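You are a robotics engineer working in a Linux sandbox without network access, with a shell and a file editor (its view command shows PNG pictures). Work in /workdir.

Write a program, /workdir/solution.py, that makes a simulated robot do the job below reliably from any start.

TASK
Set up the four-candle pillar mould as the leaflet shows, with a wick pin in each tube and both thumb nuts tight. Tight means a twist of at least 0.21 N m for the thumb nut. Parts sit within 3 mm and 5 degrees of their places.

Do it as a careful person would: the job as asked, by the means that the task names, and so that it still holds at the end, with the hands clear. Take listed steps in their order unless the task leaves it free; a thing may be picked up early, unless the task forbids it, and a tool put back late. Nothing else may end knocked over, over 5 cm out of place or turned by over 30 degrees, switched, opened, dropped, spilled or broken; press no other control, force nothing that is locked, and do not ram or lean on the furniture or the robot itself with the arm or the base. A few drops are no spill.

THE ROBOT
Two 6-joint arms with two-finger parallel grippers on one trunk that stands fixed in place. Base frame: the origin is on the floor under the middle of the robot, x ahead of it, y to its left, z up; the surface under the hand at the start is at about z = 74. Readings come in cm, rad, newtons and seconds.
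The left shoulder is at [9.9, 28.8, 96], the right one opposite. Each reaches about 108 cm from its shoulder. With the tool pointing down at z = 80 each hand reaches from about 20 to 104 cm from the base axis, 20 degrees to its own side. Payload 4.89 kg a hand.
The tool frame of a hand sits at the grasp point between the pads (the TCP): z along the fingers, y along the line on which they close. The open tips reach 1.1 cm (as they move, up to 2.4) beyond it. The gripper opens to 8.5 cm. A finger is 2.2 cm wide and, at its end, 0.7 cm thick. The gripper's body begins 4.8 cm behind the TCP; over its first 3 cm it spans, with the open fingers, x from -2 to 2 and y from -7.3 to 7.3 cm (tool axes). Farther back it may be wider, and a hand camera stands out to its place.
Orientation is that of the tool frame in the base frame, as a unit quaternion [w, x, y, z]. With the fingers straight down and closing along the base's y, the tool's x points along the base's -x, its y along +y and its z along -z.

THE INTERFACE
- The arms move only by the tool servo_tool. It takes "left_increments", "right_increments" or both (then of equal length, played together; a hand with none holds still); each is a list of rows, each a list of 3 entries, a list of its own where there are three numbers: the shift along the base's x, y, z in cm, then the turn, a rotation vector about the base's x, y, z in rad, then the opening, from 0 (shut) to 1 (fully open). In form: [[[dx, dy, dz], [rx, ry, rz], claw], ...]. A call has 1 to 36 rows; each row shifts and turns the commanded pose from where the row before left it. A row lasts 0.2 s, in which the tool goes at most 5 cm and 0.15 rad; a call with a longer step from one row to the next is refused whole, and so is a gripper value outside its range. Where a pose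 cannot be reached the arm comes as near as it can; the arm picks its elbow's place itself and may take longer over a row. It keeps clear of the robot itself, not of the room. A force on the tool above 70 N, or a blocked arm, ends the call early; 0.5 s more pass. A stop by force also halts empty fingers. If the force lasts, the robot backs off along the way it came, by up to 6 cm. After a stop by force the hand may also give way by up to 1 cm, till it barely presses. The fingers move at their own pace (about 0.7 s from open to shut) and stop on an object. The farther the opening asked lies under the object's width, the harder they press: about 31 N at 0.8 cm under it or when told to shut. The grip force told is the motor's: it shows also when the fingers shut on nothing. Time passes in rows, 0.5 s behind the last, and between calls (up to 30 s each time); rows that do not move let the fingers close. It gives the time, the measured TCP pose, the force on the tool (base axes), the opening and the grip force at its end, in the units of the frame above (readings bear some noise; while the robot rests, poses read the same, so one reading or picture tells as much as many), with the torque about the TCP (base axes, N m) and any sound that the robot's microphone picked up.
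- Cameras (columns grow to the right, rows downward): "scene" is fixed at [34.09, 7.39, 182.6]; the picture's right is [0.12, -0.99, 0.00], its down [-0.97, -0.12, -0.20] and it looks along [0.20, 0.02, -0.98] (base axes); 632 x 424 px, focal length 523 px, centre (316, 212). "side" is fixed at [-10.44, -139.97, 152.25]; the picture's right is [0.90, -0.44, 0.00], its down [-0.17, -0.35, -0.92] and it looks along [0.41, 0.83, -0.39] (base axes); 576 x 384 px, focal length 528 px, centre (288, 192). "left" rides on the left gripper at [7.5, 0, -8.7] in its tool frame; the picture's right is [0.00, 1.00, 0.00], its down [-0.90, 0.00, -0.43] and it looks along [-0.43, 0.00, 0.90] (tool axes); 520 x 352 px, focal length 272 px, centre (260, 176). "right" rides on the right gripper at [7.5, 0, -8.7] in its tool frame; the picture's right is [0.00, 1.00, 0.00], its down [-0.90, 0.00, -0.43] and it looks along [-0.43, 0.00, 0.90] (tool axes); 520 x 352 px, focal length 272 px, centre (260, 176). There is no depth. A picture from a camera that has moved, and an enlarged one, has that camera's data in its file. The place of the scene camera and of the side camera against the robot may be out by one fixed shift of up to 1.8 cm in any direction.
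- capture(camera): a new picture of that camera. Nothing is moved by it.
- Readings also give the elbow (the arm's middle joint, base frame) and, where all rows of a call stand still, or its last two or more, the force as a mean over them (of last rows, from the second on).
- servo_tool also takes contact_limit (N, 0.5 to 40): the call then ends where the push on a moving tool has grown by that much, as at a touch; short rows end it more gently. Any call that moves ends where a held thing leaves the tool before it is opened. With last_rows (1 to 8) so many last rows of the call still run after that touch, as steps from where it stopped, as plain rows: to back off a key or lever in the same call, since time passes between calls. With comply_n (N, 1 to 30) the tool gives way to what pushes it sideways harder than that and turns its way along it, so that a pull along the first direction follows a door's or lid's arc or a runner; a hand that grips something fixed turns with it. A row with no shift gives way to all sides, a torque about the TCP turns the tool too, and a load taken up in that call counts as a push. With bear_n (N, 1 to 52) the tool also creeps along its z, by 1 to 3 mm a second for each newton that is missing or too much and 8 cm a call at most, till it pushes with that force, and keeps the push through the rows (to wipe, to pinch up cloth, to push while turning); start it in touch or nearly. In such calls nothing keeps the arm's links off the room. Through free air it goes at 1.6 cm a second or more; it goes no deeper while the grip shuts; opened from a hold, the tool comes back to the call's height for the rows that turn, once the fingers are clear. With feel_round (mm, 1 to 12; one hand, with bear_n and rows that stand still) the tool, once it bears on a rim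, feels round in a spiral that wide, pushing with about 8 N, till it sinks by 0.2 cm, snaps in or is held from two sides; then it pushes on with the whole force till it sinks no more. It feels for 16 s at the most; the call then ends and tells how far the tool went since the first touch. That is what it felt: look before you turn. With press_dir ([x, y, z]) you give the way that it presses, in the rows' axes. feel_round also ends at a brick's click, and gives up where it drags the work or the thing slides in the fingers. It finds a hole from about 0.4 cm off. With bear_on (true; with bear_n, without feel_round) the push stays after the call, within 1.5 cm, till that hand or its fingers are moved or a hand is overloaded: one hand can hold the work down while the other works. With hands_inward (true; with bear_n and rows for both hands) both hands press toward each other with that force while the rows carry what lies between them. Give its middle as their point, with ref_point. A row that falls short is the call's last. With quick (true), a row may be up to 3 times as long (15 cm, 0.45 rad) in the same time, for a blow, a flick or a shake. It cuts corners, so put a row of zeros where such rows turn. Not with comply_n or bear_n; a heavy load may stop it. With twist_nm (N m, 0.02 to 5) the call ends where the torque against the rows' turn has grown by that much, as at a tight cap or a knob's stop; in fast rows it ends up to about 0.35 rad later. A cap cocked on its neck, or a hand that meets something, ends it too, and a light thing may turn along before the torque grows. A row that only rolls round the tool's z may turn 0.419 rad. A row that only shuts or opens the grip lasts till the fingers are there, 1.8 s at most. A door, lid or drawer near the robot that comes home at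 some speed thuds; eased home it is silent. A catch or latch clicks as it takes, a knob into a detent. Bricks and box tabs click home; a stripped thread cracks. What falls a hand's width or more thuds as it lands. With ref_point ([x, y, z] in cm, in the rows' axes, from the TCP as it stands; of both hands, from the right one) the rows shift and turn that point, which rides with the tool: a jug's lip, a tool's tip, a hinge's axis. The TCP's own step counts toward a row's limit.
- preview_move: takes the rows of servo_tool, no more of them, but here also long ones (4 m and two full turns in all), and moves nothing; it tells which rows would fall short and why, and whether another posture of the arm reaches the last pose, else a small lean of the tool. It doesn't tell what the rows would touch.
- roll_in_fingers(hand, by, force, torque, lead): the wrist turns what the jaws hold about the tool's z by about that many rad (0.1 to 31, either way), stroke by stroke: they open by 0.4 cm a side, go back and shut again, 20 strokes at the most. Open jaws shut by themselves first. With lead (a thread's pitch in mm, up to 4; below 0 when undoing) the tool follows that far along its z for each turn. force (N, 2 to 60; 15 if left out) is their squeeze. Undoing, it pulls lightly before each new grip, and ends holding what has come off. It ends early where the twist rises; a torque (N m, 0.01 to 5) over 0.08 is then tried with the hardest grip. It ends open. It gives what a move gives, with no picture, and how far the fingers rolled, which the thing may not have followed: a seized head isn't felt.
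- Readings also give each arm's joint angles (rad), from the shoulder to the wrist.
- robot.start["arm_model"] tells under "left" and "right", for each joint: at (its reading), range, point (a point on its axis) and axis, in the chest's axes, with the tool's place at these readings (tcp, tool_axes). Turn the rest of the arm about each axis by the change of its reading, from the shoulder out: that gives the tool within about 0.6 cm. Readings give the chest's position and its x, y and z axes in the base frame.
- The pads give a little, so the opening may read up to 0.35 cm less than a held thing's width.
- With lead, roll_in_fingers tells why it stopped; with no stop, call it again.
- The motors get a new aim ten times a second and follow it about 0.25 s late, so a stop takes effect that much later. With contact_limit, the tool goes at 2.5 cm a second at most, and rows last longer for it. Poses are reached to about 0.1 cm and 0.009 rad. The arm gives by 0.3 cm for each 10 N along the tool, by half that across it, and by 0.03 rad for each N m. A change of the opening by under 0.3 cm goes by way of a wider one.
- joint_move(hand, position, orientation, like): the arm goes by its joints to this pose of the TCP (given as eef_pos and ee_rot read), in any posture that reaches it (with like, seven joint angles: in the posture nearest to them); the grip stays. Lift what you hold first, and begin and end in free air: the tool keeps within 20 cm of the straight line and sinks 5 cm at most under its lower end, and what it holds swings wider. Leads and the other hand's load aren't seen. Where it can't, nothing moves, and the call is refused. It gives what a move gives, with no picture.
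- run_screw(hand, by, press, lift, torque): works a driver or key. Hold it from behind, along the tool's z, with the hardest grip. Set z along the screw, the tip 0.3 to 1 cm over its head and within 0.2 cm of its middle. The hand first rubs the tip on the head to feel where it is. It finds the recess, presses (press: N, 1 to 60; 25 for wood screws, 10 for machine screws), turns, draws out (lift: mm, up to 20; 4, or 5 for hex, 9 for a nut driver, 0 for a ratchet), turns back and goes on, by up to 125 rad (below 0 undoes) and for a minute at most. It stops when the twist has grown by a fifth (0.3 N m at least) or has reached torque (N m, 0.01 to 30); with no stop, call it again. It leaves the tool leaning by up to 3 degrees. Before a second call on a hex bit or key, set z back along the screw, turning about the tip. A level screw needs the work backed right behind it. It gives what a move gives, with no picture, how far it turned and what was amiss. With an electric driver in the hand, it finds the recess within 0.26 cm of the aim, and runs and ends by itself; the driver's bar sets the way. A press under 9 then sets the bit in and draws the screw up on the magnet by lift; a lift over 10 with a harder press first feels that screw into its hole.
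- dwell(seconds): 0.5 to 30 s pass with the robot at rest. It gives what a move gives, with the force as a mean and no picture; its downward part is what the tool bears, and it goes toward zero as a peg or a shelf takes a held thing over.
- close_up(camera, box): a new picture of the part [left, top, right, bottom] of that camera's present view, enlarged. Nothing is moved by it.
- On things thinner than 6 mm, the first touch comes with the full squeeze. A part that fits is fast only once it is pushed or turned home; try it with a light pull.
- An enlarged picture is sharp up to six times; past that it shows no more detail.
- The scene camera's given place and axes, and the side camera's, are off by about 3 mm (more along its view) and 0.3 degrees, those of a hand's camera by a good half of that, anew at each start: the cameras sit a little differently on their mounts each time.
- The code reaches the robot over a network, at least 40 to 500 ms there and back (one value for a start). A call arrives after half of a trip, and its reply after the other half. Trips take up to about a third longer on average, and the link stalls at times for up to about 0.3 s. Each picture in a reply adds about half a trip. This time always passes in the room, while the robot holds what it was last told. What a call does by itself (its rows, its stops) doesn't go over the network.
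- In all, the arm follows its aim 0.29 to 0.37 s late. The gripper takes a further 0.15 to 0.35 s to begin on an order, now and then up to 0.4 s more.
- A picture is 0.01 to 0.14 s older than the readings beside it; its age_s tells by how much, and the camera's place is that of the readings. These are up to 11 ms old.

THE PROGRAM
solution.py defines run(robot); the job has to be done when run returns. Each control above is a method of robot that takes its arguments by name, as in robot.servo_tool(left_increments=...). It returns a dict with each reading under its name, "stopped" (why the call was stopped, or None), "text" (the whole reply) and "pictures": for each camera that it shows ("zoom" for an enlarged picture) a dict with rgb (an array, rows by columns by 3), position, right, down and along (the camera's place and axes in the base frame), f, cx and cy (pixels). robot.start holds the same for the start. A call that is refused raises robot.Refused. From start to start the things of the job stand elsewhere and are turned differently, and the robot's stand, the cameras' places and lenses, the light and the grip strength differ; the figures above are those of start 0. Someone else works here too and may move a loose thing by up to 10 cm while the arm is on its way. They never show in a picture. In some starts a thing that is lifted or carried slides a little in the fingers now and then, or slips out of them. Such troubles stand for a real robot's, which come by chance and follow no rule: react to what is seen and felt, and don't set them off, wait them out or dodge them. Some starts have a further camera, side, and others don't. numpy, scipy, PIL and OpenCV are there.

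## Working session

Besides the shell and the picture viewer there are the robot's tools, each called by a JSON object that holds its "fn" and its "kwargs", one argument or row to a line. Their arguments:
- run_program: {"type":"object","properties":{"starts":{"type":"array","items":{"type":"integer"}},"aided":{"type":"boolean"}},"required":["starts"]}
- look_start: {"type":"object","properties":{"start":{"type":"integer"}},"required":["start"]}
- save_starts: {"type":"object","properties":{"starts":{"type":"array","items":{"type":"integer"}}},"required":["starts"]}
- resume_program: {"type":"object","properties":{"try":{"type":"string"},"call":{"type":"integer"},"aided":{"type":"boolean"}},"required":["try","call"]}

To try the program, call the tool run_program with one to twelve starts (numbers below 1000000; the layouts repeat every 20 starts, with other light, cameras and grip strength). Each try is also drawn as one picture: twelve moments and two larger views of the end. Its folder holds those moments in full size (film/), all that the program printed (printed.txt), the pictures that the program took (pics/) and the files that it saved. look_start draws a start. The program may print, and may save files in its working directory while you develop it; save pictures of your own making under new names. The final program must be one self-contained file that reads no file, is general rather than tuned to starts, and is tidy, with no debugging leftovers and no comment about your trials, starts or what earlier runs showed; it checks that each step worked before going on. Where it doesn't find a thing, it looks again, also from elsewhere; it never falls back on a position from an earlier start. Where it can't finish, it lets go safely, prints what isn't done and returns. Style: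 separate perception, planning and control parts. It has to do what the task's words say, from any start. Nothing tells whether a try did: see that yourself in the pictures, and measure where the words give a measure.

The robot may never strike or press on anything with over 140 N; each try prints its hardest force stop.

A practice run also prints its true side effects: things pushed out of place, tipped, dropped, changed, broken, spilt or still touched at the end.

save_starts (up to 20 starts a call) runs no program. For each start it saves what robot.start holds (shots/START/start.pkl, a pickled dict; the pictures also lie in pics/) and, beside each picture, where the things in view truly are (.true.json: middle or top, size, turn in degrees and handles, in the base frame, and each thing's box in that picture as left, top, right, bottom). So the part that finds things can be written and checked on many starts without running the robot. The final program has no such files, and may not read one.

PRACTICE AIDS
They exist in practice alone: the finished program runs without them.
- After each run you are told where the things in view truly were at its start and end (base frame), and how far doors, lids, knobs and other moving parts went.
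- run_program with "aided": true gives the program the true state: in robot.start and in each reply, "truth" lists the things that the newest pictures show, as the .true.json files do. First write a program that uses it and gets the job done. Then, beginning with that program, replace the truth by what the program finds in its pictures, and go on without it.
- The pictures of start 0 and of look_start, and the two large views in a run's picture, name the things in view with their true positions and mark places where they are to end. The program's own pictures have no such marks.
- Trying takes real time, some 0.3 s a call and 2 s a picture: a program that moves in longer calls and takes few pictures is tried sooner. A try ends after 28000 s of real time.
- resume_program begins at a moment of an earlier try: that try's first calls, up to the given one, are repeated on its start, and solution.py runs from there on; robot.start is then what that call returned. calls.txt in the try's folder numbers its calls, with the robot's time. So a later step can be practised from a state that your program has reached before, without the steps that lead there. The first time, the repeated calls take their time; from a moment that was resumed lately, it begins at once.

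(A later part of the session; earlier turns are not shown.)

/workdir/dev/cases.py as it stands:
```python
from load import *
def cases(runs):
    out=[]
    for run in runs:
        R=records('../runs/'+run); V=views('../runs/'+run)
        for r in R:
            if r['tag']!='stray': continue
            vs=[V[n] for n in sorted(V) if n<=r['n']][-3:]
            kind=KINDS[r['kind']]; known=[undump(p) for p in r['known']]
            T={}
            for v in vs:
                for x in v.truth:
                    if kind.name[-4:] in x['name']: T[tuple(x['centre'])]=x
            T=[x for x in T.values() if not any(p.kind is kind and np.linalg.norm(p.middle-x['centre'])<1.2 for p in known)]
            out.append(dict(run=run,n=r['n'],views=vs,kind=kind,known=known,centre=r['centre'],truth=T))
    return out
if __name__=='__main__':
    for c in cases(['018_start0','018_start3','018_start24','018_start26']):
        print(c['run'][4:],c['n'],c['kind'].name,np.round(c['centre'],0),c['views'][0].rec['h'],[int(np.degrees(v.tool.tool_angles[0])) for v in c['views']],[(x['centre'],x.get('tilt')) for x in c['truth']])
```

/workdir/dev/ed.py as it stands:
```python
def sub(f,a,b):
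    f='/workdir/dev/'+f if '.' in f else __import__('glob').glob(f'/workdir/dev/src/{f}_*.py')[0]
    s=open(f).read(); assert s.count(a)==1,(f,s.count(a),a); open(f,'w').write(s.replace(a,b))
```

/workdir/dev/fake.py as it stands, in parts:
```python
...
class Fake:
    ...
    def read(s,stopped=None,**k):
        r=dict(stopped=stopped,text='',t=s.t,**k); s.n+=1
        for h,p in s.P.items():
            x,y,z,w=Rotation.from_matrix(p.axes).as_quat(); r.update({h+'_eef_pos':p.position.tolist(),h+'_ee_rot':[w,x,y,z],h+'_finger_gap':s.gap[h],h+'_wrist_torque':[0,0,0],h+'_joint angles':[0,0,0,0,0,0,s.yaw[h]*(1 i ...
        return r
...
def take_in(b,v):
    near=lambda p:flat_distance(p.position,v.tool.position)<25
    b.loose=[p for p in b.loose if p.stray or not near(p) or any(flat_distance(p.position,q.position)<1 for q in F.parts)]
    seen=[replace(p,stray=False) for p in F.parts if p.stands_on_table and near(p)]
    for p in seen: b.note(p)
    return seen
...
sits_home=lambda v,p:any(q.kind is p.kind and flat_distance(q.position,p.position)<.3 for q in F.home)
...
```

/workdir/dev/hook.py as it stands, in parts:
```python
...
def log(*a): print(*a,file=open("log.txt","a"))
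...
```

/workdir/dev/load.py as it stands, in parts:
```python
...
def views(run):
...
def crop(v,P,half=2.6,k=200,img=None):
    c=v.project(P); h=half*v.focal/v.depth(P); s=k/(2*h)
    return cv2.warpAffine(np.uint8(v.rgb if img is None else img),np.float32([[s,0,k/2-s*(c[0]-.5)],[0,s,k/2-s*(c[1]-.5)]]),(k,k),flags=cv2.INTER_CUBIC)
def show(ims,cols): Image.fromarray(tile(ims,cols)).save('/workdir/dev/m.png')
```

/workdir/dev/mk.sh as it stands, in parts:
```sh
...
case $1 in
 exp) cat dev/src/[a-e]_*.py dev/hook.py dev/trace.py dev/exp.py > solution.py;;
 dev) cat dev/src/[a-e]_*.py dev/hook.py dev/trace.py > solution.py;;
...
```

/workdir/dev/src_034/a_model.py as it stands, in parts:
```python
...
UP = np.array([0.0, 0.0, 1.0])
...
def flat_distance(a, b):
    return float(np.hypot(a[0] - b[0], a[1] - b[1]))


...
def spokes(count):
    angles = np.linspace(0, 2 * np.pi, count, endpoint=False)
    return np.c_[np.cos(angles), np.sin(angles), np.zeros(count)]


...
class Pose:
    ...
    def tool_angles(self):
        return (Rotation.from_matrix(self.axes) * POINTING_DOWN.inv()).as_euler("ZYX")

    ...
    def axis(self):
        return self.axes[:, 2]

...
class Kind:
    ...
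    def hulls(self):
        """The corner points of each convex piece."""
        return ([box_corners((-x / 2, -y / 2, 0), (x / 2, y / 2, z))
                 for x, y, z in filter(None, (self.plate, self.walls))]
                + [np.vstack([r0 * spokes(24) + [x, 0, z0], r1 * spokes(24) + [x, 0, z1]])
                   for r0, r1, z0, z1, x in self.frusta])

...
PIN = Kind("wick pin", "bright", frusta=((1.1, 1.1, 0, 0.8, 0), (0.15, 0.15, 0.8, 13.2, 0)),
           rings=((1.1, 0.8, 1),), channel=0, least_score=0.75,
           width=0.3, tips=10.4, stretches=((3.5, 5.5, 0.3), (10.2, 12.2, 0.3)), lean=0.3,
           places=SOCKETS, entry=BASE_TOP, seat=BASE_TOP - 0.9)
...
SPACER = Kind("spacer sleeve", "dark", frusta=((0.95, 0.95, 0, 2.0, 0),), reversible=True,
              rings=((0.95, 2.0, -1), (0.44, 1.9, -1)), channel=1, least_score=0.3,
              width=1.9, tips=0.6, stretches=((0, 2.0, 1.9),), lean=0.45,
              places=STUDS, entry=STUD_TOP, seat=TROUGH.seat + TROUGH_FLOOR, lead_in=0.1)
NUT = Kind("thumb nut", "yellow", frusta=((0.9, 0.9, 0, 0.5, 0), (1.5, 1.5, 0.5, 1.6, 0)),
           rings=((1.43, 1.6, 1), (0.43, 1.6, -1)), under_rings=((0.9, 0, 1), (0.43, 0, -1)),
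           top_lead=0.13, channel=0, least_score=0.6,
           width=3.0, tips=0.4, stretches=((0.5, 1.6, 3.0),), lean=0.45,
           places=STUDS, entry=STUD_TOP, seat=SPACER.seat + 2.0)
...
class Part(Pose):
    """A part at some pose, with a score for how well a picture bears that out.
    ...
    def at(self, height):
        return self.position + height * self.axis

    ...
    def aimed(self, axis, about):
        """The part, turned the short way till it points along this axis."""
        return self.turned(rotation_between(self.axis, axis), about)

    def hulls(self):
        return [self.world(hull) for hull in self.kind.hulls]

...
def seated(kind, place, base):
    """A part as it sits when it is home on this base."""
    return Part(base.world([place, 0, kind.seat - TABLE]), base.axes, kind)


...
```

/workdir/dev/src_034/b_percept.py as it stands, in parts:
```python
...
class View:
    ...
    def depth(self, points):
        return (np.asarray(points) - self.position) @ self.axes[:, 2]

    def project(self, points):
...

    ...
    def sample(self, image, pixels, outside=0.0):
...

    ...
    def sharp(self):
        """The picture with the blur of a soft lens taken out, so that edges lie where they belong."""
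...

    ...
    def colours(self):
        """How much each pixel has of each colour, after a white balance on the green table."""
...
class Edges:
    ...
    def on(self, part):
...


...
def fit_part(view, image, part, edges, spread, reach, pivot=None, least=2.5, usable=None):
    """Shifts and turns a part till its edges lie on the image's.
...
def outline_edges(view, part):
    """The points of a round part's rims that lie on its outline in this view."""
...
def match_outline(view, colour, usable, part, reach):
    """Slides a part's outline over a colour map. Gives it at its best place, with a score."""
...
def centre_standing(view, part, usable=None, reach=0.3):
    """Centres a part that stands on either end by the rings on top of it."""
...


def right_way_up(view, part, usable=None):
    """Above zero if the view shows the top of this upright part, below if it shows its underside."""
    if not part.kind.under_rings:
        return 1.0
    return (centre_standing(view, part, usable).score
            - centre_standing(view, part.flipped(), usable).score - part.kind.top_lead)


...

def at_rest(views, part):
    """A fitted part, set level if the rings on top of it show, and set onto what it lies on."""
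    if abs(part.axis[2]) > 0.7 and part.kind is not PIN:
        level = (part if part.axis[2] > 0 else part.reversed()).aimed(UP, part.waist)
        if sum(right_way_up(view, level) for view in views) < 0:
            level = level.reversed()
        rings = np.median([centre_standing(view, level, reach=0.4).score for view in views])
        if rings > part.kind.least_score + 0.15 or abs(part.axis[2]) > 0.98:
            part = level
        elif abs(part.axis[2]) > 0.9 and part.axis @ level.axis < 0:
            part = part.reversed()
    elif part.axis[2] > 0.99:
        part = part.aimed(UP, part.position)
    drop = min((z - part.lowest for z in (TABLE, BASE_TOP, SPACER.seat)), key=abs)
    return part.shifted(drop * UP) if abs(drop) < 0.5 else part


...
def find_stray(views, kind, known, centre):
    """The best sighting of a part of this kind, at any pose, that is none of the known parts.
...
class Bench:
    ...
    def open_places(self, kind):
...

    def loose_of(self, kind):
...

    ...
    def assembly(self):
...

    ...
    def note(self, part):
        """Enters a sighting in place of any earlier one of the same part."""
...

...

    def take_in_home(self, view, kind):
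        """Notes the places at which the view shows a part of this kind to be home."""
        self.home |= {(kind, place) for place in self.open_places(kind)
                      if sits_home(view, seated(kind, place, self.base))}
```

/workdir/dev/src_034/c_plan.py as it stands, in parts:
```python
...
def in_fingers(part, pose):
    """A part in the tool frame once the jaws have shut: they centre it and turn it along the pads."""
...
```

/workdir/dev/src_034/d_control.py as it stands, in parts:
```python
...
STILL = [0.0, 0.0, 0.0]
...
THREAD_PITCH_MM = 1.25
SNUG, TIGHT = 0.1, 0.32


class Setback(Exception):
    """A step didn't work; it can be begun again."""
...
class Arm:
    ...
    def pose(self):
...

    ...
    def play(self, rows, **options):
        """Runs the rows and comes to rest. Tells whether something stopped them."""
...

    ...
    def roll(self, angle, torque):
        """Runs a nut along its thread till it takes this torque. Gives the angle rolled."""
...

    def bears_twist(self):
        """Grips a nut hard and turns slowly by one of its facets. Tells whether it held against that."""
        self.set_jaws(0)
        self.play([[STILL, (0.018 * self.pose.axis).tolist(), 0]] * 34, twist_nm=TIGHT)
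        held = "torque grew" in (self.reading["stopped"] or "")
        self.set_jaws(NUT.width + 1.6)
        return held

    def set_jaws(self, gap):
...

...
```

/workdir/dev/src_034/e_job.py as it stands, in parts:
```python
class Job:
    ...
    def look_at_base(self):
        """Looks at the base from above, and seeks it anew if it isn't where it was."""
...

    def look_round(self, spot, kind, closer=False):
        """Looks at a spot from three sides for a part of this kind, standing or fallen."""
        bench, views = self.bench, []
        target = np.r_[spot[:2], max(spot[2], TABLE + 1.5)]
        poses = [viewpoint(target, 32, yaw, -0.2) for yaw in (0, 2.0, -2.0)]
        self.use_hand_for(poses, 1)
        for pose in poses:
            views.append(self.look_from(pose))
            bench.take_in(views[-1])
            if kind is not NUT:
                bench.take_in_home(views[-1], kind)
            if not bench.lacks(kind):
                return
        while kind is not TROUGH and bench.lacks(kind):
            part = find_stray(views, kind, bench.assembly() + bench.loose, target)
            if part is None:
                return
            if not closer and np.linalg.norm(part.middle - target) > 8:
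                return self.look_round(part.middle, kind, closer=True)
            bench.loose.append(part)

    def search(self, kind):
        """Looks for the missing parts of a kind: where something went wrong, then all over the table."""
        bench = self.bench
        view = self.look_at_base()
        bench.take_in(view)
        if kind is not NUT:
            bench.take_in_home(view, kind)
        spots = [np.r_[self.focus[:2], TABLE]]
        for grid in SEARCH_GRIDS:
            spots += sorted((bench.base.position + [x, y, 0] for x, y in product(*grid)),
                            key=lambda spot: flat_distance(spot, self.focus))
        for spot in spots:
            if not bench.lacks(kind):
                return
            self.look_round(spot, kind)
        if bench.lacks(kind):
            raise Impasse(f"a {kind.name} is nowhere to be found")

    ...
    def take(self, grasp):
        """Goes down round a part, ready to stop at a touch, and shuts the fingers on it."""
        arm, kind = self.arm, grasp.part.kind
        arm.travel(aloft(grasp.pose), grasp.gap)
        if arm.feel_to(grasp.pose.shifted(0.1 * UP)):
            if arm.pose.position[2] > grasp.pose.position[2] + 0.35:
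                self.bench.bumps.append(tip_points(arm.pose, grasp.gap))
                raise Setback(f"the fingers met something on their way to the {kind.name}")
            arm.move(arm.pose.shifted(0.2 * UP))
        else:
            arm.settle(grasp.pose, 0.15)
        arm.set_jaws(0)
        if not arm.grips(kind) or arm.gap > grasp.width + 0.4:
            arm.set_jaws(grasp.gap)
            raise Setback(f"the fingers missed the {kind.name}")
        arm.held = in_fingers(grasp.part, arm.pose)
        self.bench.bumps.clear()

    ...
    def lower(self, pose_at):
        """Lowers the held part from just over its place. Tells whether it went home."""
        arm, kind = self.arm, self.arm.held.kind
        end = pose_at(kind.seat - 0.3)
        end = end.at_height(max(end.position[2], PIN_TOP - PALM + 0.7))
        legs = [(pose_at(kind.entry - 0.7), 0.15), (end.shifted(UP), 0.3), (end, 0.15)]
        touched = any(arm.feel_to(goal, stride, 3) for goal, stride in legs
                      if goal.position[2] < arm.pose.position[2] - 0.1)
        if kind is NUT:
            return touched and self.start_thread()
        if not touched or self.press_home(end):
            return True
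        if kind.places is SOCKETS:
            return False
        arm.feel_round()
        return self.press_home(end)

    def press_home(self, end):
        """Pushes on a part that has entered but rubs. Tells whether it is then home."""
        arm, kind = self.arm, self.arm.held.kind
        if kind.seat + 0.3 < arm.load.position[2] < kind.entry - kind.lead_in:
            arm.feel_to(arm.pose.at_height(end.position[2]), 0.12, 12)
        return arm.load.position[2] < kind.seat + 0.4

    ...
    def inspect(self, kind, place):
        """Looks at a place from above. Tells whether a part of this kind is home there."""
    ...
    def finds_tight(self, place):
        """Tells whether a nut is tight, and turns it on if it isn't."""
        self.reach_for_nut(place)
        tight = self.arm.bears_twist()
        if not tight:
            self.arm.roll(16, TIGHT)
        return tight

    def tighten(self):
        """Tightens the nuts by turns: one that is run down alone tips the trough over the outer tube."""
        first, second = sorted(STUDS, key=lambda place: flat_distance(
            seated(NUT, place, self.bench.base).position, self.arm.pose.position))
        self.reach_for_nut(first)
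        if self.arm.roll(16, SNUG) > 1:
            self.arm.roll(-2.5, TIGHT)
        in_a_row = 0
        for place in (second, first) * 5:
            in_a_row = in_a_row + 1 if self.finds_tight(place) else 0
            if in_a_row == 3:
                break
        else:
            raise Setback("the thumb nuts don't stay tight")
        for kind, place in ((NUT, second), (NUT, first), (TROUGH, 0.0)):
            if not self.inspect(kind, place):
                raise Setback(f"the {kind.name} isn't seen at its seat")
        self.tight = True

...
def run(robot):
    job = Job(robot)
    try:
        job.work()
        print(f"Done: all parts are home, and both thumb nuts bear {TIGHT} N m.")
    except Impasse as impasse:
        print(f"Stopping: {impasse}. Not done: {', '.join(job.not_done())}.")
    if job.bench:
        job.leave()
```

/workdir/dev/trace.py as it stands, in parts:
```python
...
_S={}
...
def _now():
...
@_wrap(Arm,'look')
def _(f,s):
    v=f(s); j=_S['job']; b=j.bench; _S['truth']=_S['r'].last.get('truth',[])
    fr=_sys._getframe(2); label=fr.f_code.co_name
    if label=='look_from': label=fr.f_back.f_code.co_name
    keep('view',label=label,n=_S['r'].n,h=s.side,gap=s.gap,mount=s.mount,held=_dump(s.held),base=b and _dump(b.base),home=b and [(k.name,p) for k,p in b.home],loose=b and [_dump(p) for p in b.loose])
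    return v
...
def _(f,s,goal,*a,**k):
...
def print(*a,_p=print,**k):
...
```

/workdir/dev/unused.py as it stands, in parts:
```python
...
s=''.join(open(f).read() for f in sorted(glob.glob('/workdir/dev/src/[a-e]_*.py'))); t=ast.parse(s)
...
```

```bash
cd /workdir/dev; cat > sp.py <<'E'
from cases import *
import os
def bore_darkness(view, spacer):
    end = spacer.at(SPACER.height * ((view.position - spacer.middle) @ spacer.axis > 0))
    bore, face = (np.median(view.sample(view.sharp[..., 1], view.project(end + r * spokes(16) @ spacer.axes.T))) for r in (0.2, 0.7))
    return (face - bore) / (face + 10)
def cand(v,p):
    f=fit_part(v,-100*v.colours['green'],p,outline_edges(v,p),(1,1,0,0,0,0),0.3,least=4)
    return f.score,bore_darkness(v,f)
C=[c for c in cases(['018_start0','018_start3','025_start72','034_start1750']) if c['kind'] is SPACER]
V=views('../runs/034_start1750')
C.append(dict(run='x',n=0,views=[V[612],V[614],V[619]],kind=SPACER,known=V[612].bench.assembly(),centre=np.array([63,16,75.]),truth=[]))
ims=[]
for c in C:
    t=time.time(); p=find_stray(c['views'],SPACER,c['known'],c['centre']); print(c['run'],c['n'],p and (p.middle,p.axis,p.score),[(x['centre'],x.get('tilt')) for x in c['truth']],time.time()-t)
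    if not p: continue
    up=Part(p.middle-UP,kind=SPACER); P=[up]+[up.aimed(a,p.middle) for a in spokes(24)[:12]]
    S=np.array([[cand(v,q) for v in c['views']] for q in P]); print(S.mean(1).T.round(2))
    b=P[np.argmax(S.sum((1,2)))]
    for v in c['views']:
        im=crop(v,p.middle,2.6,220); cc=v.project(p.middle); s=220/(5.2*v.focal/v.depth(p.middle))
        for q in (v.project(b.hulls()[0])-cc)*s+110: cv2.circle(im,(int(q[0]),int(q[1])),1,(0,255,255))
        ims.append(im)
show(ims,6)
print('lying',[round(bore_darkness(V[n],centre_standing(V[n],Part(np.array(P),kind=SPACER))),2) for ns,P in (((439,441,443,445),[51.4,14.9,74]),((499,503,505,507),[49.9,15.9,74]),((567,571,573),[50.1,13.9,74])) for n in ns])
near=[];far=[]
for run in [r for r in sorted(glob.glob('../runs/02[58]*')+glob.glob('../runs/034*')) if os.path.exists(r+'/rec.pkl')]:
    for n,v in views(run).items():
        if not hasattr(v,'bench') or v.held or '1750' in run and n>430: continue
        if v.label in('pick','look_closely','<listcomp>','survey') and n>25:
          for t in v.bench.loose_of(SPACER):
            if flat_distance(t.position,v.tool.position)<3:
                m=match_outline(v,v.colours['dark'],v.open_view,t,5)
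                if m.score>.3: c=centre_standing(v,m); near.append((round(bore_darkness(v,c),2),round(c.score,2),run[8:],n))
print(sorted(near)[:12])
E
time python3 sp.py | sed 's/np.float..//g'
```

```text
018_start0 540 (array([ 71.878, -17.286,  76.956]), array([ 0.6  , -0.544,  0.587]), 0.8181285802176081) [([79.6, -18.9, 75.0], 90)] 0.8934240341186523
[[ 0.    0.    0.    0.    0.06  0.    0.    0.    0.04  0.    0.1   0.04  0.  ]
 [-0.67 -0.14  0.08  0.08  0.02 -0.03 -0.06 -0.05 -0.    0.31 -0.26  0.01  0.12]]
018_start0 546 (array([ 79.661, -18.859,  75.16 ]), array([-0.347, -0.907, -0.238]), 0.6589779980424508) [([79.6, -18.9, 75.0], 90), ([63.1, -41.6, 75.0], 0)] 0.8398070335388184
[[ 0.48  0.34  0.28  0.29  0.25  0.39  0.38  0.32  0.28  0.23  0.27  0.34  0.31]
 [ 0.05  0.05  0.21  0.29  0.37  0.22  0.34  0.4   0.23 -0.02 -0.    0.01  0.04]]
018_start0 546 None [([63.1, -41.6, 75.0], 0)] 0.8507723808288574
018_start0 583 None [([63.1, -41.6, 75.0], 0)] 1.1339571475982666
018_start0 590 None [([63.1, -41.6, 75.0], 0)] 0.861863374710083
018_start0 598 None [([63.1, -41.6, 75.0], 0)] 1.1806275844573975
018_start0 605 None [([63.1, -41.6, 75.0], 0)] 1.1357629299163818
018_start0 612 None [([63.1, -41.6, 75.0], 0)] 1.2264885902404785
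018_start0 619 None [([63.1, -41.6, 75.0], 0)] 1.2392051219940186
018_start0 659 None [([63.1, -41.6, 75.0], 0)] 1.3308913707733154
018_start0 666 None [([76.2, -30.3, 75.0], 180), ([63.1, -41.6, 75.0], 0)] 1.394822120666504
018_start0 666 None [([76.2, -30.3, 75.0], 180), ([63.1, -41.6, 75.0], 0)] 1.1166322231292725
018_start3 414 (array([ 69.929, -22.19 ,  75.095]), array([-0.265, -0.951, -0.157]), 0.7424336227540785) [([70.0, -22.3, 75.0], 90), ([51.7, -49.0, 75.0], 0)] 0.9378745555877686
[[ 0.42  0.33  0.23  0.28  0.3   0.41  0.5   0.28  0.25  0.28  0.22  0.34  0.3 ]
 [-0.03  0.02 -0.04  0.24  0.38  0.32  0.1   0.06  0.16  0.07  0.18  0.14  0.17]]
018_start3 414 (array([ 83.109, -13.409,  77.436]), array([0.189, 0.135, 0.973]), 0.34703029192562124) [([51.7, -49.0, 75.0], 0)] 0.8388056755065918
[[ 0.    0.2   0.    0.    0.    0.    0.    0.    0.    0.    0.    0.    0.12]
 [ 0.22  0.64  0.2   0.15  0.22  0.06  0.06 -0.04 -0.02  0.09  0.15  0.15  0.31]]
018_start3 420 None [([51.7, -49.0, 75.0], 0)] 1.0018141269683838
018_start3 426 None [([51.7, -49.0, 75.0], 0)] 1.031507968902588
034_start1750 445 (array([51.384, 14.881, 75.   ]), array([0., 0., 1.]), 0.5785985458684578) [] 0.9788758754730225
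[[ 0.43  0.38  0.3   0.18  0.17  0.32  0.33  0.44  0.3   0.26  0.23  0.24  0.38]
 [-0.01  0.08  0.1   0.08  0.25  0.29  0.37  0.32  0.41  0.34  0.2   0.1   0.19]]
x 0 (array([62.916, 18.093, 85.978]), array([ 0.389, -0.05 ,  0.92 ]), 0.7710533064209745) [] 1.2409875392913818
[[ 0.23  0.45  0.3   0.24  0.23  0.21  0.29  0.33  0.17  0.15  0.2   0.2   0.3 ]
 [ 0.01  0.69 -0.09  0.05  0.07  0.14  0.09 -0.08 -0.01  0.09 -0.04  0.34  0.61]]
lying [(0.0), (0.02), (-0.02), (-0.02), (0.02), (0.04), (0.08), (0.05), (0.05), (0.02), (0.05)]
[((0.49), 0.5, '025_start44', 363), ((0.5), 0.39, '025_start72', 503), ((0.52), 0.5, '028_start1637', 387), ((0.52), 0.52, '028_start1584', 326), ((0.54), 0.57, '028_start1412', 319), ((0.55), 0.61, '025_start72', 518), ((0.56), 0.57, '028_start1584', 306), ((0.57), 0.53, '025_start44', 341), ((0.57), 0.66, '034_start1879', 364), ((0.58), 0.57, '034_start1566', 326), ((0.58), 0.66, '025_start105', 332), ((0.59), 0.32, '025_start46', 333)]
real	0m42.991s
user	0m43.498s
sys	0m3.456s
```

View /workdir/dev/m.png

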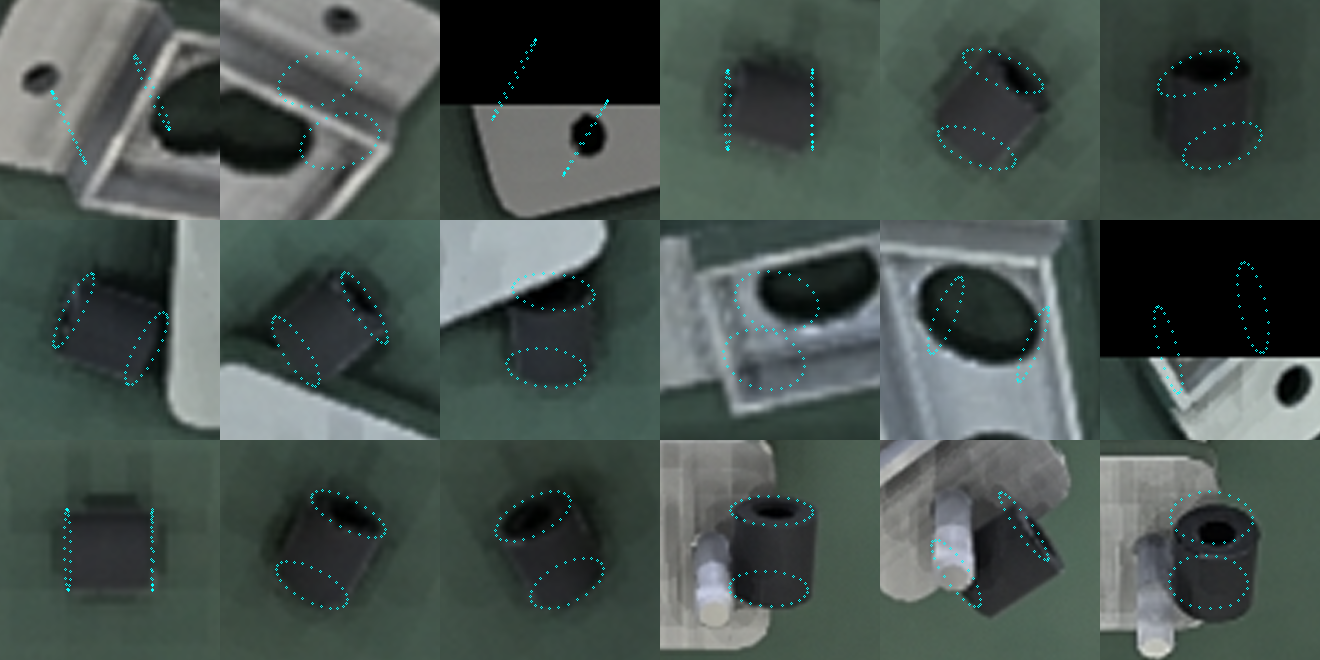

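```bash
cd /workdir/dev; cat > tmp.py <<'E'
from ed import sub
sub('b','''def right_way_up(view, part, usable=None):
    """Above zero if the view shows the top of this upright part, below if it shows its underside."""
''','''def bore_darkness(view, spacer):
    """By what share the bore is darker than the rest of the end that is turned to the camera."""
    end = spacer.at(SPACER.height * ((view.position - spacer.middle) @ spacer.axis > 0))
    rings = [view.project(end + radius * spokes(16) @ spacer.axes.T) for radius in (0.2, 0.7)]
    bore, face = (np.median(view.sample(view.sharp[..., 1], ring)) for ring in rings)
    return (face - bore) / (face + 10)


def right_way_up(view, part, usable=None):
    """Above zero if the view shows the top of this upright part, below if it shows another side."""
    if part.kind is SPACER:
        return bore_darkness(view, part) - 0.22
''')
sub('b','''def at_rest(views, part):
    """A fitted part, set level if the rings on top of it show, and set onto what it lies on."""
    if abs(part.axis[2]) > 0.7 and part.kind is not PIN:
''','''def spacer_attitude(views, spacer):
    """A spacer is as wide as it is long, so it takes its rims and its bore to tell how it lies."""
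    def agreement(view, part):
        seen = fit_part(view, -100 * view.colours["green"], part, outline_edges(view, part),
                        (1, 1, 0, 0, 0, 0), 0.3, least=4)
        return seen.score + bore_darkness(view, seen)

    standing = replace(spacer, position=spacer.middle - SPACER.height / 2 * UP, axes=np.eye(3))
    if sum(right_way_up(view, centre_standing(view, standing)) for view in views) > 0:
        return standing
    lying = [standing.aimed(axis, spacer.middle) for axis in spokes(24)[:12]]
    scores = [sum(agreement(view, part) for view in views) for part in lying]
    return lying[int(np.argmax(ndimage.gaussian_filter1d(scores, 0.8, mode="wrap")))]


def at_rest(views, part):
    """A fitted part, set level if the rings on top of it show, and set onto what it lies on."""
    if part.kind is SPACER:
        part = spacer_attitude(views, part)
    elif abs(part.axis[2]) > 0.7 and part.kind is not PIN:
''')
sub('b','''    def take_in_home(self, view, kind):
        """Notes the places at which the view shows a part of this kind to be home."""
        self.home |= {(kind, place) for place in self.open_places(kind)
                      if sits_home(view, seated(kind, place, self.base))}
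''','''    def seem_filled(self, view, kind):
        """The open places at which the view seems to show a part of this kind."""
        return [place for place in self.open_places(kind)
                if sits_home(view, seated(kind, place, self.base))]
''')
sub('e','''    def look_round(self, spot, kind, closer=False):''','''    def take_stock(self, view, kind):
        """Notes the standing parts in a view, and makes sure of any that seems to have fallen home."""
        self.bench.take_in(view)
        if kind is not NUT:
            for place in self.bench.seem_filled(view, kind):
                self.inspect(kind, place)

    def look_round(self, spot, kind, closer=False):''')
sub('e','''            bench.take_in(views[-1])
            if kind is not NUT:
                bench.take_in_home(views[-1], kind)
''','''            self.take_stock(views[-1], kind)
''')
sub('e','''        view = self.look_at_base()
        bench.take_in(view)
        if kind is not NUT:
            bench.take_in_home(view, kind)
''','''        self.take_stock(self.look_at_base(), kind)
''')
sub('e','''        arm.held = in_fingers(grasp.part, arm.pose)
''','''        if kind is SPACER and arm.gap > SPACER.height - 0.04:
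            lying = grasp.part.aimed(arm.pose.axes[:, 1], grasp.part.middle)
            self.bench.note(replace(lying, stray=True))
            arm.set_jaws(grasp.gap)
            raise Setback(f"the fingers had the {kind.name} by its ends")
        arm.held = in_fingers(grasp.part, arm.pose)
''')
sub('e','''        arm, kind = self.arm, self.arm.held.kind
        if kind.seat + 0.3 <''','''        arm, kind = self.arm, self.arm.held.kind
        if flat_distance(arm.pose.position, end.position) > 0.8:
            return False
        if kind.seat + 0.3 <''')
sub('e','''        """Pushes on a part that has entered but rubs. Tells whether it is then home."""''','''        """Pushes on a part that has entered, not slid off aside, but rubs. Tells whether it is home."""''')
sub('d','''SNUG, TIGHT = 0.1, 0.32
''','''SNUG, TIGHT, MOST_TWIST = 0.1, 0.26, 0.33
NUT_FRICTION = 0.0135    # the N m that the pads pass to a thumb nut for each N of their grip
''')
sub('d','''    def bears_twist(self):
        """Grips a nut hard and turns slowly by one of its facets. Tells whether it held against that."""
        self.set_jaws(0)
        self.play([[STILL, (0.018 * self.pose.axis).tolist(), 0]] * 34, twist_nm=TIGHT)
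''','''    def grip_nut(self):
        """Grips a nut hard. Gives the twist that this grip can be trusted with."""
        self.set_jaws(0)
        twist = NUT_FRICTION * self.reading[f"{self.side}_grasp_force"]
        return float(np.clip(twist, TIGHT + 0.02, MOST_TWIST))

    def bears_twist(self, twist):
        """Turns the gripped nut slowly by one facet and lets go. Tells whether it held against that."""
        self.play([[STILL, (0.018 * self.pose.axis).tolist(), 0]] * 34, twist_nm=twist)
''')
sub('e','''        tight = self.arm.bears_twist()
        if not tight:
            self.arm.roll(16, TIGHT)
''','''        twist = self.arm.grip_nut()
        tight = self.arm.bears_twist(twist - 0.02)
        if not tight:
            self.arm.roll(16, twist)
''')
sub('e','self.arm.roll(-2.5, TIGHT)','self.arm.roll(-2.5, MOST_TWIST)')
sub('e','bear {TIGHT} N m.','bear at least {TIGHT} N m.')
t=open('trace.py').read().replace("def _(f,s):\n    y=s.pose.tool_angles[0]; n=_S['r'].n; r=f(s)\n    log('     TWIST',_now(),r,","def _(f,s,tw):\n    y=s.pose.tool_angles[0]; n=_S['r'].n-1; r=f(s,tw)\n    log('     TWIST',_now(),r,'%.3f'%tw,"); open('trace.py','w').write(t)
E
python3 tmp.py; python3 unused.py; awk 'length>105' src/*.py; grep -n "take_in_home\|grasp_force\|finger_gap" fake.py | cut -c1-260; grep "ROLL\|TWIST\|too hard" ../runs/034_start1523/log.txt | cut -c1-200 | head -36;  grep "ROLL\|TWIST\|too hard" ../runs/034_start1729/log.txt ../runs/034_start1794/log.txt -h | cut -c1-200; grep -h "too hard" ../runs/*/log.txt | cut -c1-110
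```

```text
23:            x,y,z,w=Rotation.from_matrix(p.axes).as_quat(); r.update({h+'_eef_pos':p.position.tolist(),h+'_ee_rot':[w,x,y,z],h+'_finger_gap':s.gap[h],h+'_wrist_torque':[0,0,0],h+'_joint angles':[0,0,0,0,0,0,s.yaw[h]*(1 if h=='left' else -1)]})
     ROLL [356 902.1] (25, 0.1) 24.993000000000002 [67.99 -18.83 90.85]
     ROLL [376 1046.9] (25, 0.1) 24.994 [67.98 6.76 90.85]
     ROLL [383 1108.7] (16, 0.1) 10.472 [68.00 6.83 90.63]
     ROLL [384 1120.2] (-2.5, 0.32) 2.496 [67.98 6.85 90.66]
     TWIST [392 1142.0] False [(None, -0.01, 20.9, 2.92), (None, 0.0, 21.1, 2.92), (None, 0.02, 0.0, 4.65)] turned 0.605
     ROLL [394 1238.4] (16, 0.32) 16.005 [68.05 -18.82 90.36]
     TWIST [402 1258.4] False [(None, -0.04, 21.1, 2.9), (None, 0.08, 20.6, 2.9), (None, 0.05, 0.1, 4.61)] turned 0.614
     ROLL [404 1345.7] (16, 0.32) 16.005 [68.00 6.76 90.81]
     TWIST [413 1370.2] False [(None, 0.01, 20.4, 2.89), (None, 0.22, 20.6, 2.95), (None, 0.0, 0.0, 4.61)] turned 0.614
     ROLL [414 1410.2] (16, 0.32) 2.653 [67.96 -18.78 90.86]
     TWIST [422 1432.2] False [(None, -0.04, 20.8, 2.96), (None, 0.03, 20.8, 2.92), (None, -0.01, 0.1, 4.68)] turned 0.607
     ROLL [423 1506.6] (16, 0.32) 9.599 [68.02 6.82 90.80]
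     TWIST [431 1530.2] False [(None, 0.02, 20.3, 2.92), (None, 0.19, 20.3, 2.96), (None, -0.03, 0.0, 4.61)] turned 0.616
     ROLL [433 1631.4] (16, 0.32) 16.003999999999998 [67.87 -18.80 90.68]
     TWIST [441 1653.9] False [(None, -0.09, 21.0, 3.01), (None, 0.01, 20.6, 2.97), (None, 0.04, 0.0, 4.6)] turned 0.612
     ROLL [443 1760.6] (16, 0.32) 16.005 [67.97 6.71 90.74]
     TWIST [451 1783.7] False [(None, 0.08, 20.7, 2.91), (None, 0.26, 20.8, 2.95), (None, 0.02, 0.0, 4.61)] turned 0.611
     ROLL [453 1884.7] (16, 0.32) 16.003999999999998 [67.87 -18.80 90.74]
     TWIST [462 1903.1] True [(None, -0.02, 20.8, 3.02), ('stopped in row 19 (right hand)', 0.01, 20.8, 2.91), (None, 0.01, 0.0, 4.65)] turned 0.311
     TWIST [471 1917.2] True [(None, 0.04, 20.9, 2.92), ('stopped in row 3 (right hand):', -0.03, 20.9, 2.92), (None, -0.01, 0.1, 4.64)] turned 0.020
     TWIST [479 1938.4] False [(None, 0.02, 21.1, 3.01), (None, 0.08, 20.8, 3.01), (None, 0.02, 0.1, 4.57)] turned 0.618
     ROLL [480 1994.0] (16, 0.32) 6.597 [68.00 6.81 90.82]
     ROLL [486 2017.0] (16, 0.1) 0.0 [68.06 6.82 90.88]
     TWIST [494 2038.9] False [(None, -0.02, 21.3, 2.94), (None, 0.27, 21.0, 2.96), (None, -0.02, 0.0, 4.58)] turned 0.610
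     ROLL [495 2095.3] (16, 0.32) 6.789 [67.84 -18.77 90.90]
     TWIST [503 2115.4] True [(None, -0.04, 20.9, 3.0), ('stopped in row 21 (right hand)', -0.02, 20.7, 2.91), (None, -0.01, 0.0, 4.65)] turned 0.348
     TWIST [511 2137.2] False [(None, -0.05, 20.7, 2.9), (None, 0.24, 20.9, 2.96), (None, -0.01, 0.0, 4.61)] turned 0.607
     ROLL [512 2198.7] (16, 0.32) 6.51 [67.83 -18.76 90.91]
     TWIST [522 2220.3] True [(None, 0.04, 21.2, 3.0), ('stopped in row 22 (right hand)', 0.04, 20.8, 2.92), (None, 0.01, 0.1, 4.62)] turned 0.360
     TWIST [530 2242.2] False [(None, 0.07, 20.8, 2.88), (None, 0.25, 20.4, 2.96), (None, 0.0, 0.0, 4.54)] turned 0.609
     ROLL [531 2270.9] (16, 0.32) 2.618 [67.85 -18.78 90.86]
     TWIST [539 2289.7] True [(None, 0.0, 20.8, 3.01), ('stopped in row 22 (right hand)', -0.01, 21.1, 2.93), (None, -0.01, 0.0, 4.67)] turned 0.358
     TWIST [547 2309.8] True [(None, -0.05, 21.3, 2.88), ('stopped in row 33 (right hand)', 0.01, 21.6, 2.93), (None, 0.01, 0.1, 4.64)] turned 0.570
     TWIST [555 2328.4] True [(None, 0.03, 20.9, 3.0), ('stopped in row 22 (right hand)', -0.06, 20.5, 2.92), (None, 0.0, 0.1, 4.61)] turned 0.360
     ROLL [371 975.9] (25, 0.1) 24.993 [67.99 16.82 91.06]
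     ROLL [392 1127.9] (25, 0.1) 24.993 [67.87 -8.82 90.87]
     ROLL [399 1191.7] (16, 0.1) 10.681 [67.92 -8.80 90.70]
     ROLL [400 1204.4] (-2.5, 0.32) 2.496 [67.95 -8.82 90.75]
     TWIST [410 1229.9] False [(None, 0.0, 21.4, 2.87), (None, 0.01, 20.6, 2.87), (None, 0.02, 0.0, 4.63)] turned 0.611
     ROLL [411 1280.2] (16, 0.32) 9.809 [68.00 16.79 90.67]
     TWIST [419 1301.9] False [(None, 0.0, 20.7, 3.01), (None, 0.11, 20.7, 3.01), (None, 0.01, 0.0, 4.66)] turned 0.607
     ROLL [420 1319.2] (16, 0.32) 0.785 [67.98 -8.82 90.87]
     TWIST [428 1334.8] True [(None, 0.0, 20.8, 2.92), ('stopped in row 6 (right hand):', -0.09, 20.3, 2.92), (None, -0.04, 0.0, 4.62)] turned 0.086
     TWIST [438 1353.0] True [(None, -0.1, 20.5, 2.93), ('stopped in row 7 (right hand):', -0.02, 20.7, 2.93), (None, 0.0, 0.1, 4.64)] turned 0.108
     TWIST [447 1369.8] True [(None, -0.04, 21.0, 2.9), ('stopped in row 6 (right hand):', -0.05, 20.7, 2.9), (None, 0.01, 0.0, 4.65)] turned 0.086
     ROLL [350 886.6] (25, 0.1) 24.993 [62.96 -13.81 90.80]
     ROLL [371 1039.8] (25, 0.1) 24.993 [62.91 11.75 91.08]
     ROLL [378 1103.6] (16, 0.1) 10.891 [62.96 11.75 90.75]
     ROLL [379 1116.1] (-2.5, 0.32) 2.496 [62.88 11.84 90.80]
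     TWIST [388 1140.6] False [(None, 0.0, 20.8, 2.93), (None, -0.02, 21.1, 2.93), (None, -0.04, 0.0, 4.63)] turned 0.612
     ROLL [389 1200.2] (16, 0.32) 9.721 [62.98 -13.80 90.58]
     TWIST [397 1220.8] False [(None, -0.01, 21.6, 3.02), (None, 0.04, 21.5, 2.93), (None, 0.01, 0.0, 4.66)] turned 0.607
     ROLL [398 1237.1] (16, 0.32) 0.628 [62.94 11.76 90.90]
     TWIST [409 1257.0] True [(None, -0.01, 20.1, 3.03), ('stopped in row 14 (right hand)', -0.06, 21.0, 2.91), (None, -0.01, 0.1, 4.64)] turned 0.216
     TWIST [417 1277.5] True [(None, 0.08, 20.9, 2.98), ('stopped in row 28 (right hand)', -0.04, 20.6, 2.9), (None, 0.0, 0.1, 4.63)] turned 0.464
     TWIST [426 1295.4] True [(None, -0.11, 20.5, 3.01), ('stopped in row 14 (right hand)', -0.14, 20.7, 2.91), (None, -0.04, 0.1, 4.65)] turned 0.208
   [563 t=2535.1] roll_in_fingers it turns too hard, or the strokes slip, at about 0.30 N m ['fingers rolled: 
```

```bash
cd /workdir/dev; ls; cat mk.sh; sed -n 1,60p fake.py; wc -l src/*.py
```

```text
blur.py
blur.txt
cal1.npy
cal2.npy
calt.py
cases.py
ctl.py
ed.py
ends.py
exp.py
exp2.py
exp2_head.py
fake.py
fake_blind.py
final_027.py
first.py
holds.py
hook.py
keep1412
lay.py
lib.py
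load.py
m.png
m2.png
m3.png
m_scene0.png
m_scene1.png
margins.py
margins2.py
margins3.py
mk.sh
mont.py
reach.py
sh.py
sp.py
src
src_019
src_020
src_024
src_025
src_027
src_028
src_034
src_old
surv.py
t1.py
t2.py
t3.py
t4.py
tmp.py
trace.py
unused.py
#!/bin/bash
# mk.sh exp | dev | final
cd /workdir
case $1 in
 exp) cat dev/src/[a-e]_*.py dev/hook.py dev/trace.py dev/exp.py > solution.py;;
 dev) cat dev/src/[a-e]_*.py dev/hook.py dev/trace.py > solution.py;;
 final) cat dev/src/[a-e]_*.py > solution.py;;
esac
python3 -c "import ast;ast.parse(open('solution.py').read())"; date
# kinematic stand-in with truth-based perception: catches coding errors in the control flow
exec(open("load.py").read())
import sys,traceback
class Refused(Exception): pass
class Fake:
    Refused=Refused
    def __init__(s,layout,seed,slip):
        s.rng=np.random.default_rng(seed); s.slip=slip
        d=pickle.load(open(f'../shots/{layout}/start.pkl','rb')); s.t=0; s.n=0
        v=View(d['pictures']['right'],8.5); s.base=find_plate(v,BASE,v.open_view)
        if s.base.score<0.6: raise SystemExit('nobase')
        s.parts=[]
        for x in truth(f'start{layout}'):
            k=[k for k in LEAFLET_ORDER if k.name[-4:] in x['name']]
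            if k and not any(p.kind is k[0] and flat_distance(p.position,x['centre'])<1 for p in s.parts): s.parts.append(Part.level(k[0],*x['centre'][:2],np.radians(x['yaw']),score=.9))
        for k in LEAFLET_ORDER:
            while sum(p.kind is k for p in s.parts)<len(k.places): s.parts.append(Part.level(k,s.base.position[0]+s.rng.uniform(-15,10),s.base.position[1]-s.rng.uniform(24,40),score=.9))
        s.P={h:Pose.of_tool(d[h+'_eef_pos']) for h in('left','right')}; s.yaw={h:0. for h in s.P}; s.gap={h:8.5 for h in s.P}; s.held=None; s.home=[]
        s.start=dict(d,**s.read()); s.turned={}; s.said=set()
    def read(s,stopped=None,**k):
        r=dict(stopped=stopped,text='',t=s.t,**k); s.n+=1
        for h,p in s.P.items():
            x,y,z,w=Rotation.from_matrix(p.axes).as_quat(); r.update({h+'_eef_pos':p.position.tolist(),h+'_ee_rot':[w,x,y,z],h+'_finger_gap':s.gap[h],h+'_wrist_torque':[0,0,0],h+'_joint angles':[0,0,0,0,0,0,s.yaw[h]*(1 if h=='left' else -1)]})
        return r
    def dwell(s,seconds): s.t+=seconds; return s.read()
    def preview_move(s,**k): assert len(list(k.values())[0])<=36; return {'every row is in reach':''}
    def land(s,p,wild=False):
        k=p.kind
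        if k.reversible and p.axis[2]<0: p=p.flipped()
        if wild:
            a=s.rng.uniform(0,6.3); ax=[UP,-UP+[1e-4,0,0],np.array([np.cos(a),np.sin(a),-.07*(k is PIN)])][0 if k is TROUGH else s.rng.choice([0,2] if k in(PIN,TUBE,SPACER) else [0,1,2])]
            p=p.aimed(unit(ax),p.middle)
            for _ in range(99):
                q=p.shifted(np.r_[s.rng.normal(0,6,2),0]); O=np.vstack([o.surface() for o in s.parts+[s.base]])
                if cKDTree(O[:,:2]).query(q.surface()[:,:2])[0].min()>.6: break
            p=q
        elif p.slant<k.lean+.1: p=p.aimed(UP,p.position)
        else: p=p.aimed(unit(p.axis*[1,1,0]+[0,0,-.07*(k is PIN)]) if p.slant<2.4 else -UP,p.middle)
        s.parts.append(p.shifted((TABLE-p.lowest)*UP))
    def servo_tool(s,contact_limit=None,feel_round=None,bear_n=None,ref_point=None,twist_nm=None,**k):
        (key,rows),=k.items(); h=key.split('_')[0]; json.dumps(rows); assert 1<=len(rows)<=36
        if twist_nm and s.turned.get(int(s.P[h].position[1]>s.base.position[1]),0)>35: return s.read('the torque grew')
        for sh,tu,op in rows:
            assert np.linalg.norm(sh)<=5 and np.linalg.norm(tu)<=.15 and 0<=op<=1,(sh,tu,op)
            p=s.P[h]; q=p.turned(np.array(tu),p.position).shifted(np.array(sh)); s.t+=.2
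            s.yaw[h]+=wrapped(q.tool_angles[0]-p.tool_angles[0]); assert abs(s.yaw[h])<3.5
            if s.held and s.held[0]==h:
                L=s.held[1].carried_by(q); l=s.base.local(L.position); on=abs(l[1])<.5 and min(abs(l[0]-x) for x in L.kind.places)<.5
                floor=(88.6 if L.kind is NUT else L.kind.seat) if on else TABLE
                if contact_limit and sh[2]<0 and min(L.lowest,tip_height(q,3))<floor-.1: return s.read('touch')
                if contact_limit and sh[2]>0 and L.kind is NUT and on and L.lowest<89 and s.yaw[h]<-1: return s.read('touch')
                assert min(L.lowest,tip_height(q,3))>floor-.3
                if np.linalg.norm(sh)>2 and s.rng.random()<s.slip:
                    s.held=None; s.gap[h]=0; s.land(L,True); return s.read('the held thing left the tool')
                if op*8.5>s.gap[h]+.2:
                    s.held=None
                    if on: s.home.append(replace(L,position=np.r_[L.position[:2],L.kind.seat]))
                    else: print('   set down',L.kind.name,'slant %.0f'%np.degrees(L.slant),np.degrees(q.tool_angles).round(),'h %.1f'%(L.lowest-TABLE)); s.land(L)
            s.P[h]=q
            if np.linalg.norm(sh)>0 and q.position[2]<105:
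  315 src/a_model.py
  742 src/b_percept.py
  374 src/c_plan.py
  189 src/d_control.py
  475 src/e_job.py
 2095 total
```

```bash
cd /workdir/dev; diff -r src_034 src
```

```text
diff -r src_034/b_percept.py src/b_percept.py
297a298,305
> def bore_darkness(view, spacer):
>     """By what share the bore is darker than the rest of the end that is turned to the camera."""
>     end = spacer.at(SPACER.height * ((view.position - spacer.middle) @ spacer.axis > 0))
>     rings = [view.project(end + radius * spokes(16) @ spacer.axes.T) for radius in (0.2, 0.7)]
>     bore, face = (np.median(view.sample(view.sharp[..., 1], ring)) for ring in rings)
>     return (face - bore) / (face + 10)
> 
> 
299c307,309
<     """Above zero if the view shows the top of this upright part, below if it shows its underside."""
---
>     """Above zero if the view shows the top of this upright part, below if it shows another side."""
>     if part.kind is SPACER:
>         return bore_darkness(view, part) - 0.22
523a534,548
> def spacer_attitude(views, spacer):
>     """A spacer is as wide as it is long, so it takes its rims and its bore to tell how it lies."""
>     def agreement(view, part):
>         seen = fit_part(view, -100 * view.colours["green"], part, outline_edges(view, part),
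>                         (1, 1, 0, 0, 0, 0), 0.3, least=4)
>         return seen.score + bore_darkness(view, seen)
> 
>     standing = replace(spacer, position=spacer.middle - SPACER.height / 2 * UP, axes=np.eye(3))
>     if sum(right_way_up(view, centre_standing(view, standing)) for view in views) > 0:
>         return standing
>     lying = [standing.aimed(axis, spacer.middle) for axis in spokes(24)[:12]]
>     scores = [sum(agreement(view, part) for view in views) for part in lying]
>     return lying[int(np.argmax(ndimage.gaussian_filter1d(scores, 0.8, mode="wrap")))]
> 
> 
526c551,553
<     if abs(part.axis[2]) > 0.7 and part.kind is not PIN:
---
>     if part.kind is SPACER:
>         part = spacer_attitude(views, part)
>     elif abs(part.axis[2]) > 0.7 and part.kind is not PIN:
712,715c739,742
<     def take_in_home(self, view, kind):
<         """Notes the places at which the view shows a part of this kind to be home."""
<         self.home |= {(kind, place) for place in self.open_places(kind)
<                       if sits_home(view, seated(kind, place, self.base))}
---
>     def seem_filled(self, view, kind):
>         """The open places at which the view seems to show a part of this kind."""
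>         return [place for place in self.open_places(kind)
>                 if sits_home(view, seated(kind, place, self.base))]
diff -r src_034/d_control.py src/d_control.py
10c10,11
< SNUG, TIGHT = 0.1, 0.32
---
> SNUG, TIGHT, MOST_TWIST = 0.1, 0.26, 0.33
> NUT_FRICTION = 0.0135    # the N m that the pads pass to a thumb nut for each N of their grip
169,170c170,171
<     def bears_twist(self):
<         """Grips a nut hard and turns slowly by one of its facets. Tells whether it held against that."""
---
>     def grip_nut(self):
>         """Grips a nut hard. Gives the twist that this grip can be trusted with."""
172c173,178
<         self.play([[STILL, (0.018 * self.pose.axis).tolist(), 0]] * 34, twist_nm=TIGHT)
---
>         twist = NUT_FRICTION * self.reading[f"{self.side}_grasp_force"]
>         return float(np.clip(twist, TIGHT + 0.02, MOST_TWIST))
> 
>     def bears_twist(self, twist):
>         """Turns the gripped nut slowly by one facet and lets go. Tells whether it held against that."""
>         self.play([[STILL, (0.018 * self.pose.axis).tolist(), 0]] * 34, twist_nm=twist)
diff -r src_034/e_job.py src/e_job.py
94a95,101
>     def take_stock(self, view, kind):
>         """Notes the standing parts in a view, and makes sure of any that seems to have fallen home."""
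>         self.bench.take_in(view)
>         if kind is not NUT:
>             for place in self.bench.seem_filled(view, kind):
>                 self.inspect(kind, place)
> 
103,105c110
<             bench.take_in(views[-1])
<             if kind is not NUT:
<                 bench.take_in_home(views[-1], kind)
---
>             self.take_stock(views[-1], kind)
119,122c124
<         view = self.look_at_base()
<         bench.take_in(view)
<         if kind is not NUT:
<             bench.take_in_home(view, kind)
---
>         self.take_stock(self.look_at_base(), kind)
150a153,157
>         if kind is SPACER and arm.gap > SPACER.height - 0.04:
>             lying = grasp.part.aimed(arm.pose.axes[:, 1], grasp.part.middle)
>             self.bench.note(replace(lying, stray=True))
>             arm.set_jaws(grasp.gap)
>             raise Setback(f"the fingers had the {kind.name} by its ends")
296c303
<         """Pushes on a part that has entered but rubs. Tells whether it is then home."""
---
>         """Pushes on a part that has entered, not slid off aside, but rubs. Tells whether it is home."""
297a305,306
>         if flat_distance(arm.pose.position, end.position) > 0.8:
>             return False
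395c404,405
<         tight = self.arm.bears_twist()
---
>         twist = self.arm.grip_nut()
>         tight = self.arm.bears_twist(twist - 0.02)
397c407
<             self.arm.roll(16, TIGHT)
---
>             self.arm.roll(16, twist)
406c416
<             self.arm.roll(-2.5, TIGHT)
---
>             self.arm.roll(-2.5, MOST_TWIST)
461c471
<         print(f"Done: all parts are home, and both thumb nuts bear {TIGHT} N m.")
---
>         print(f"Done: all parts are home, and both thumb nuts bear at least {TIGHT} N m.")
```

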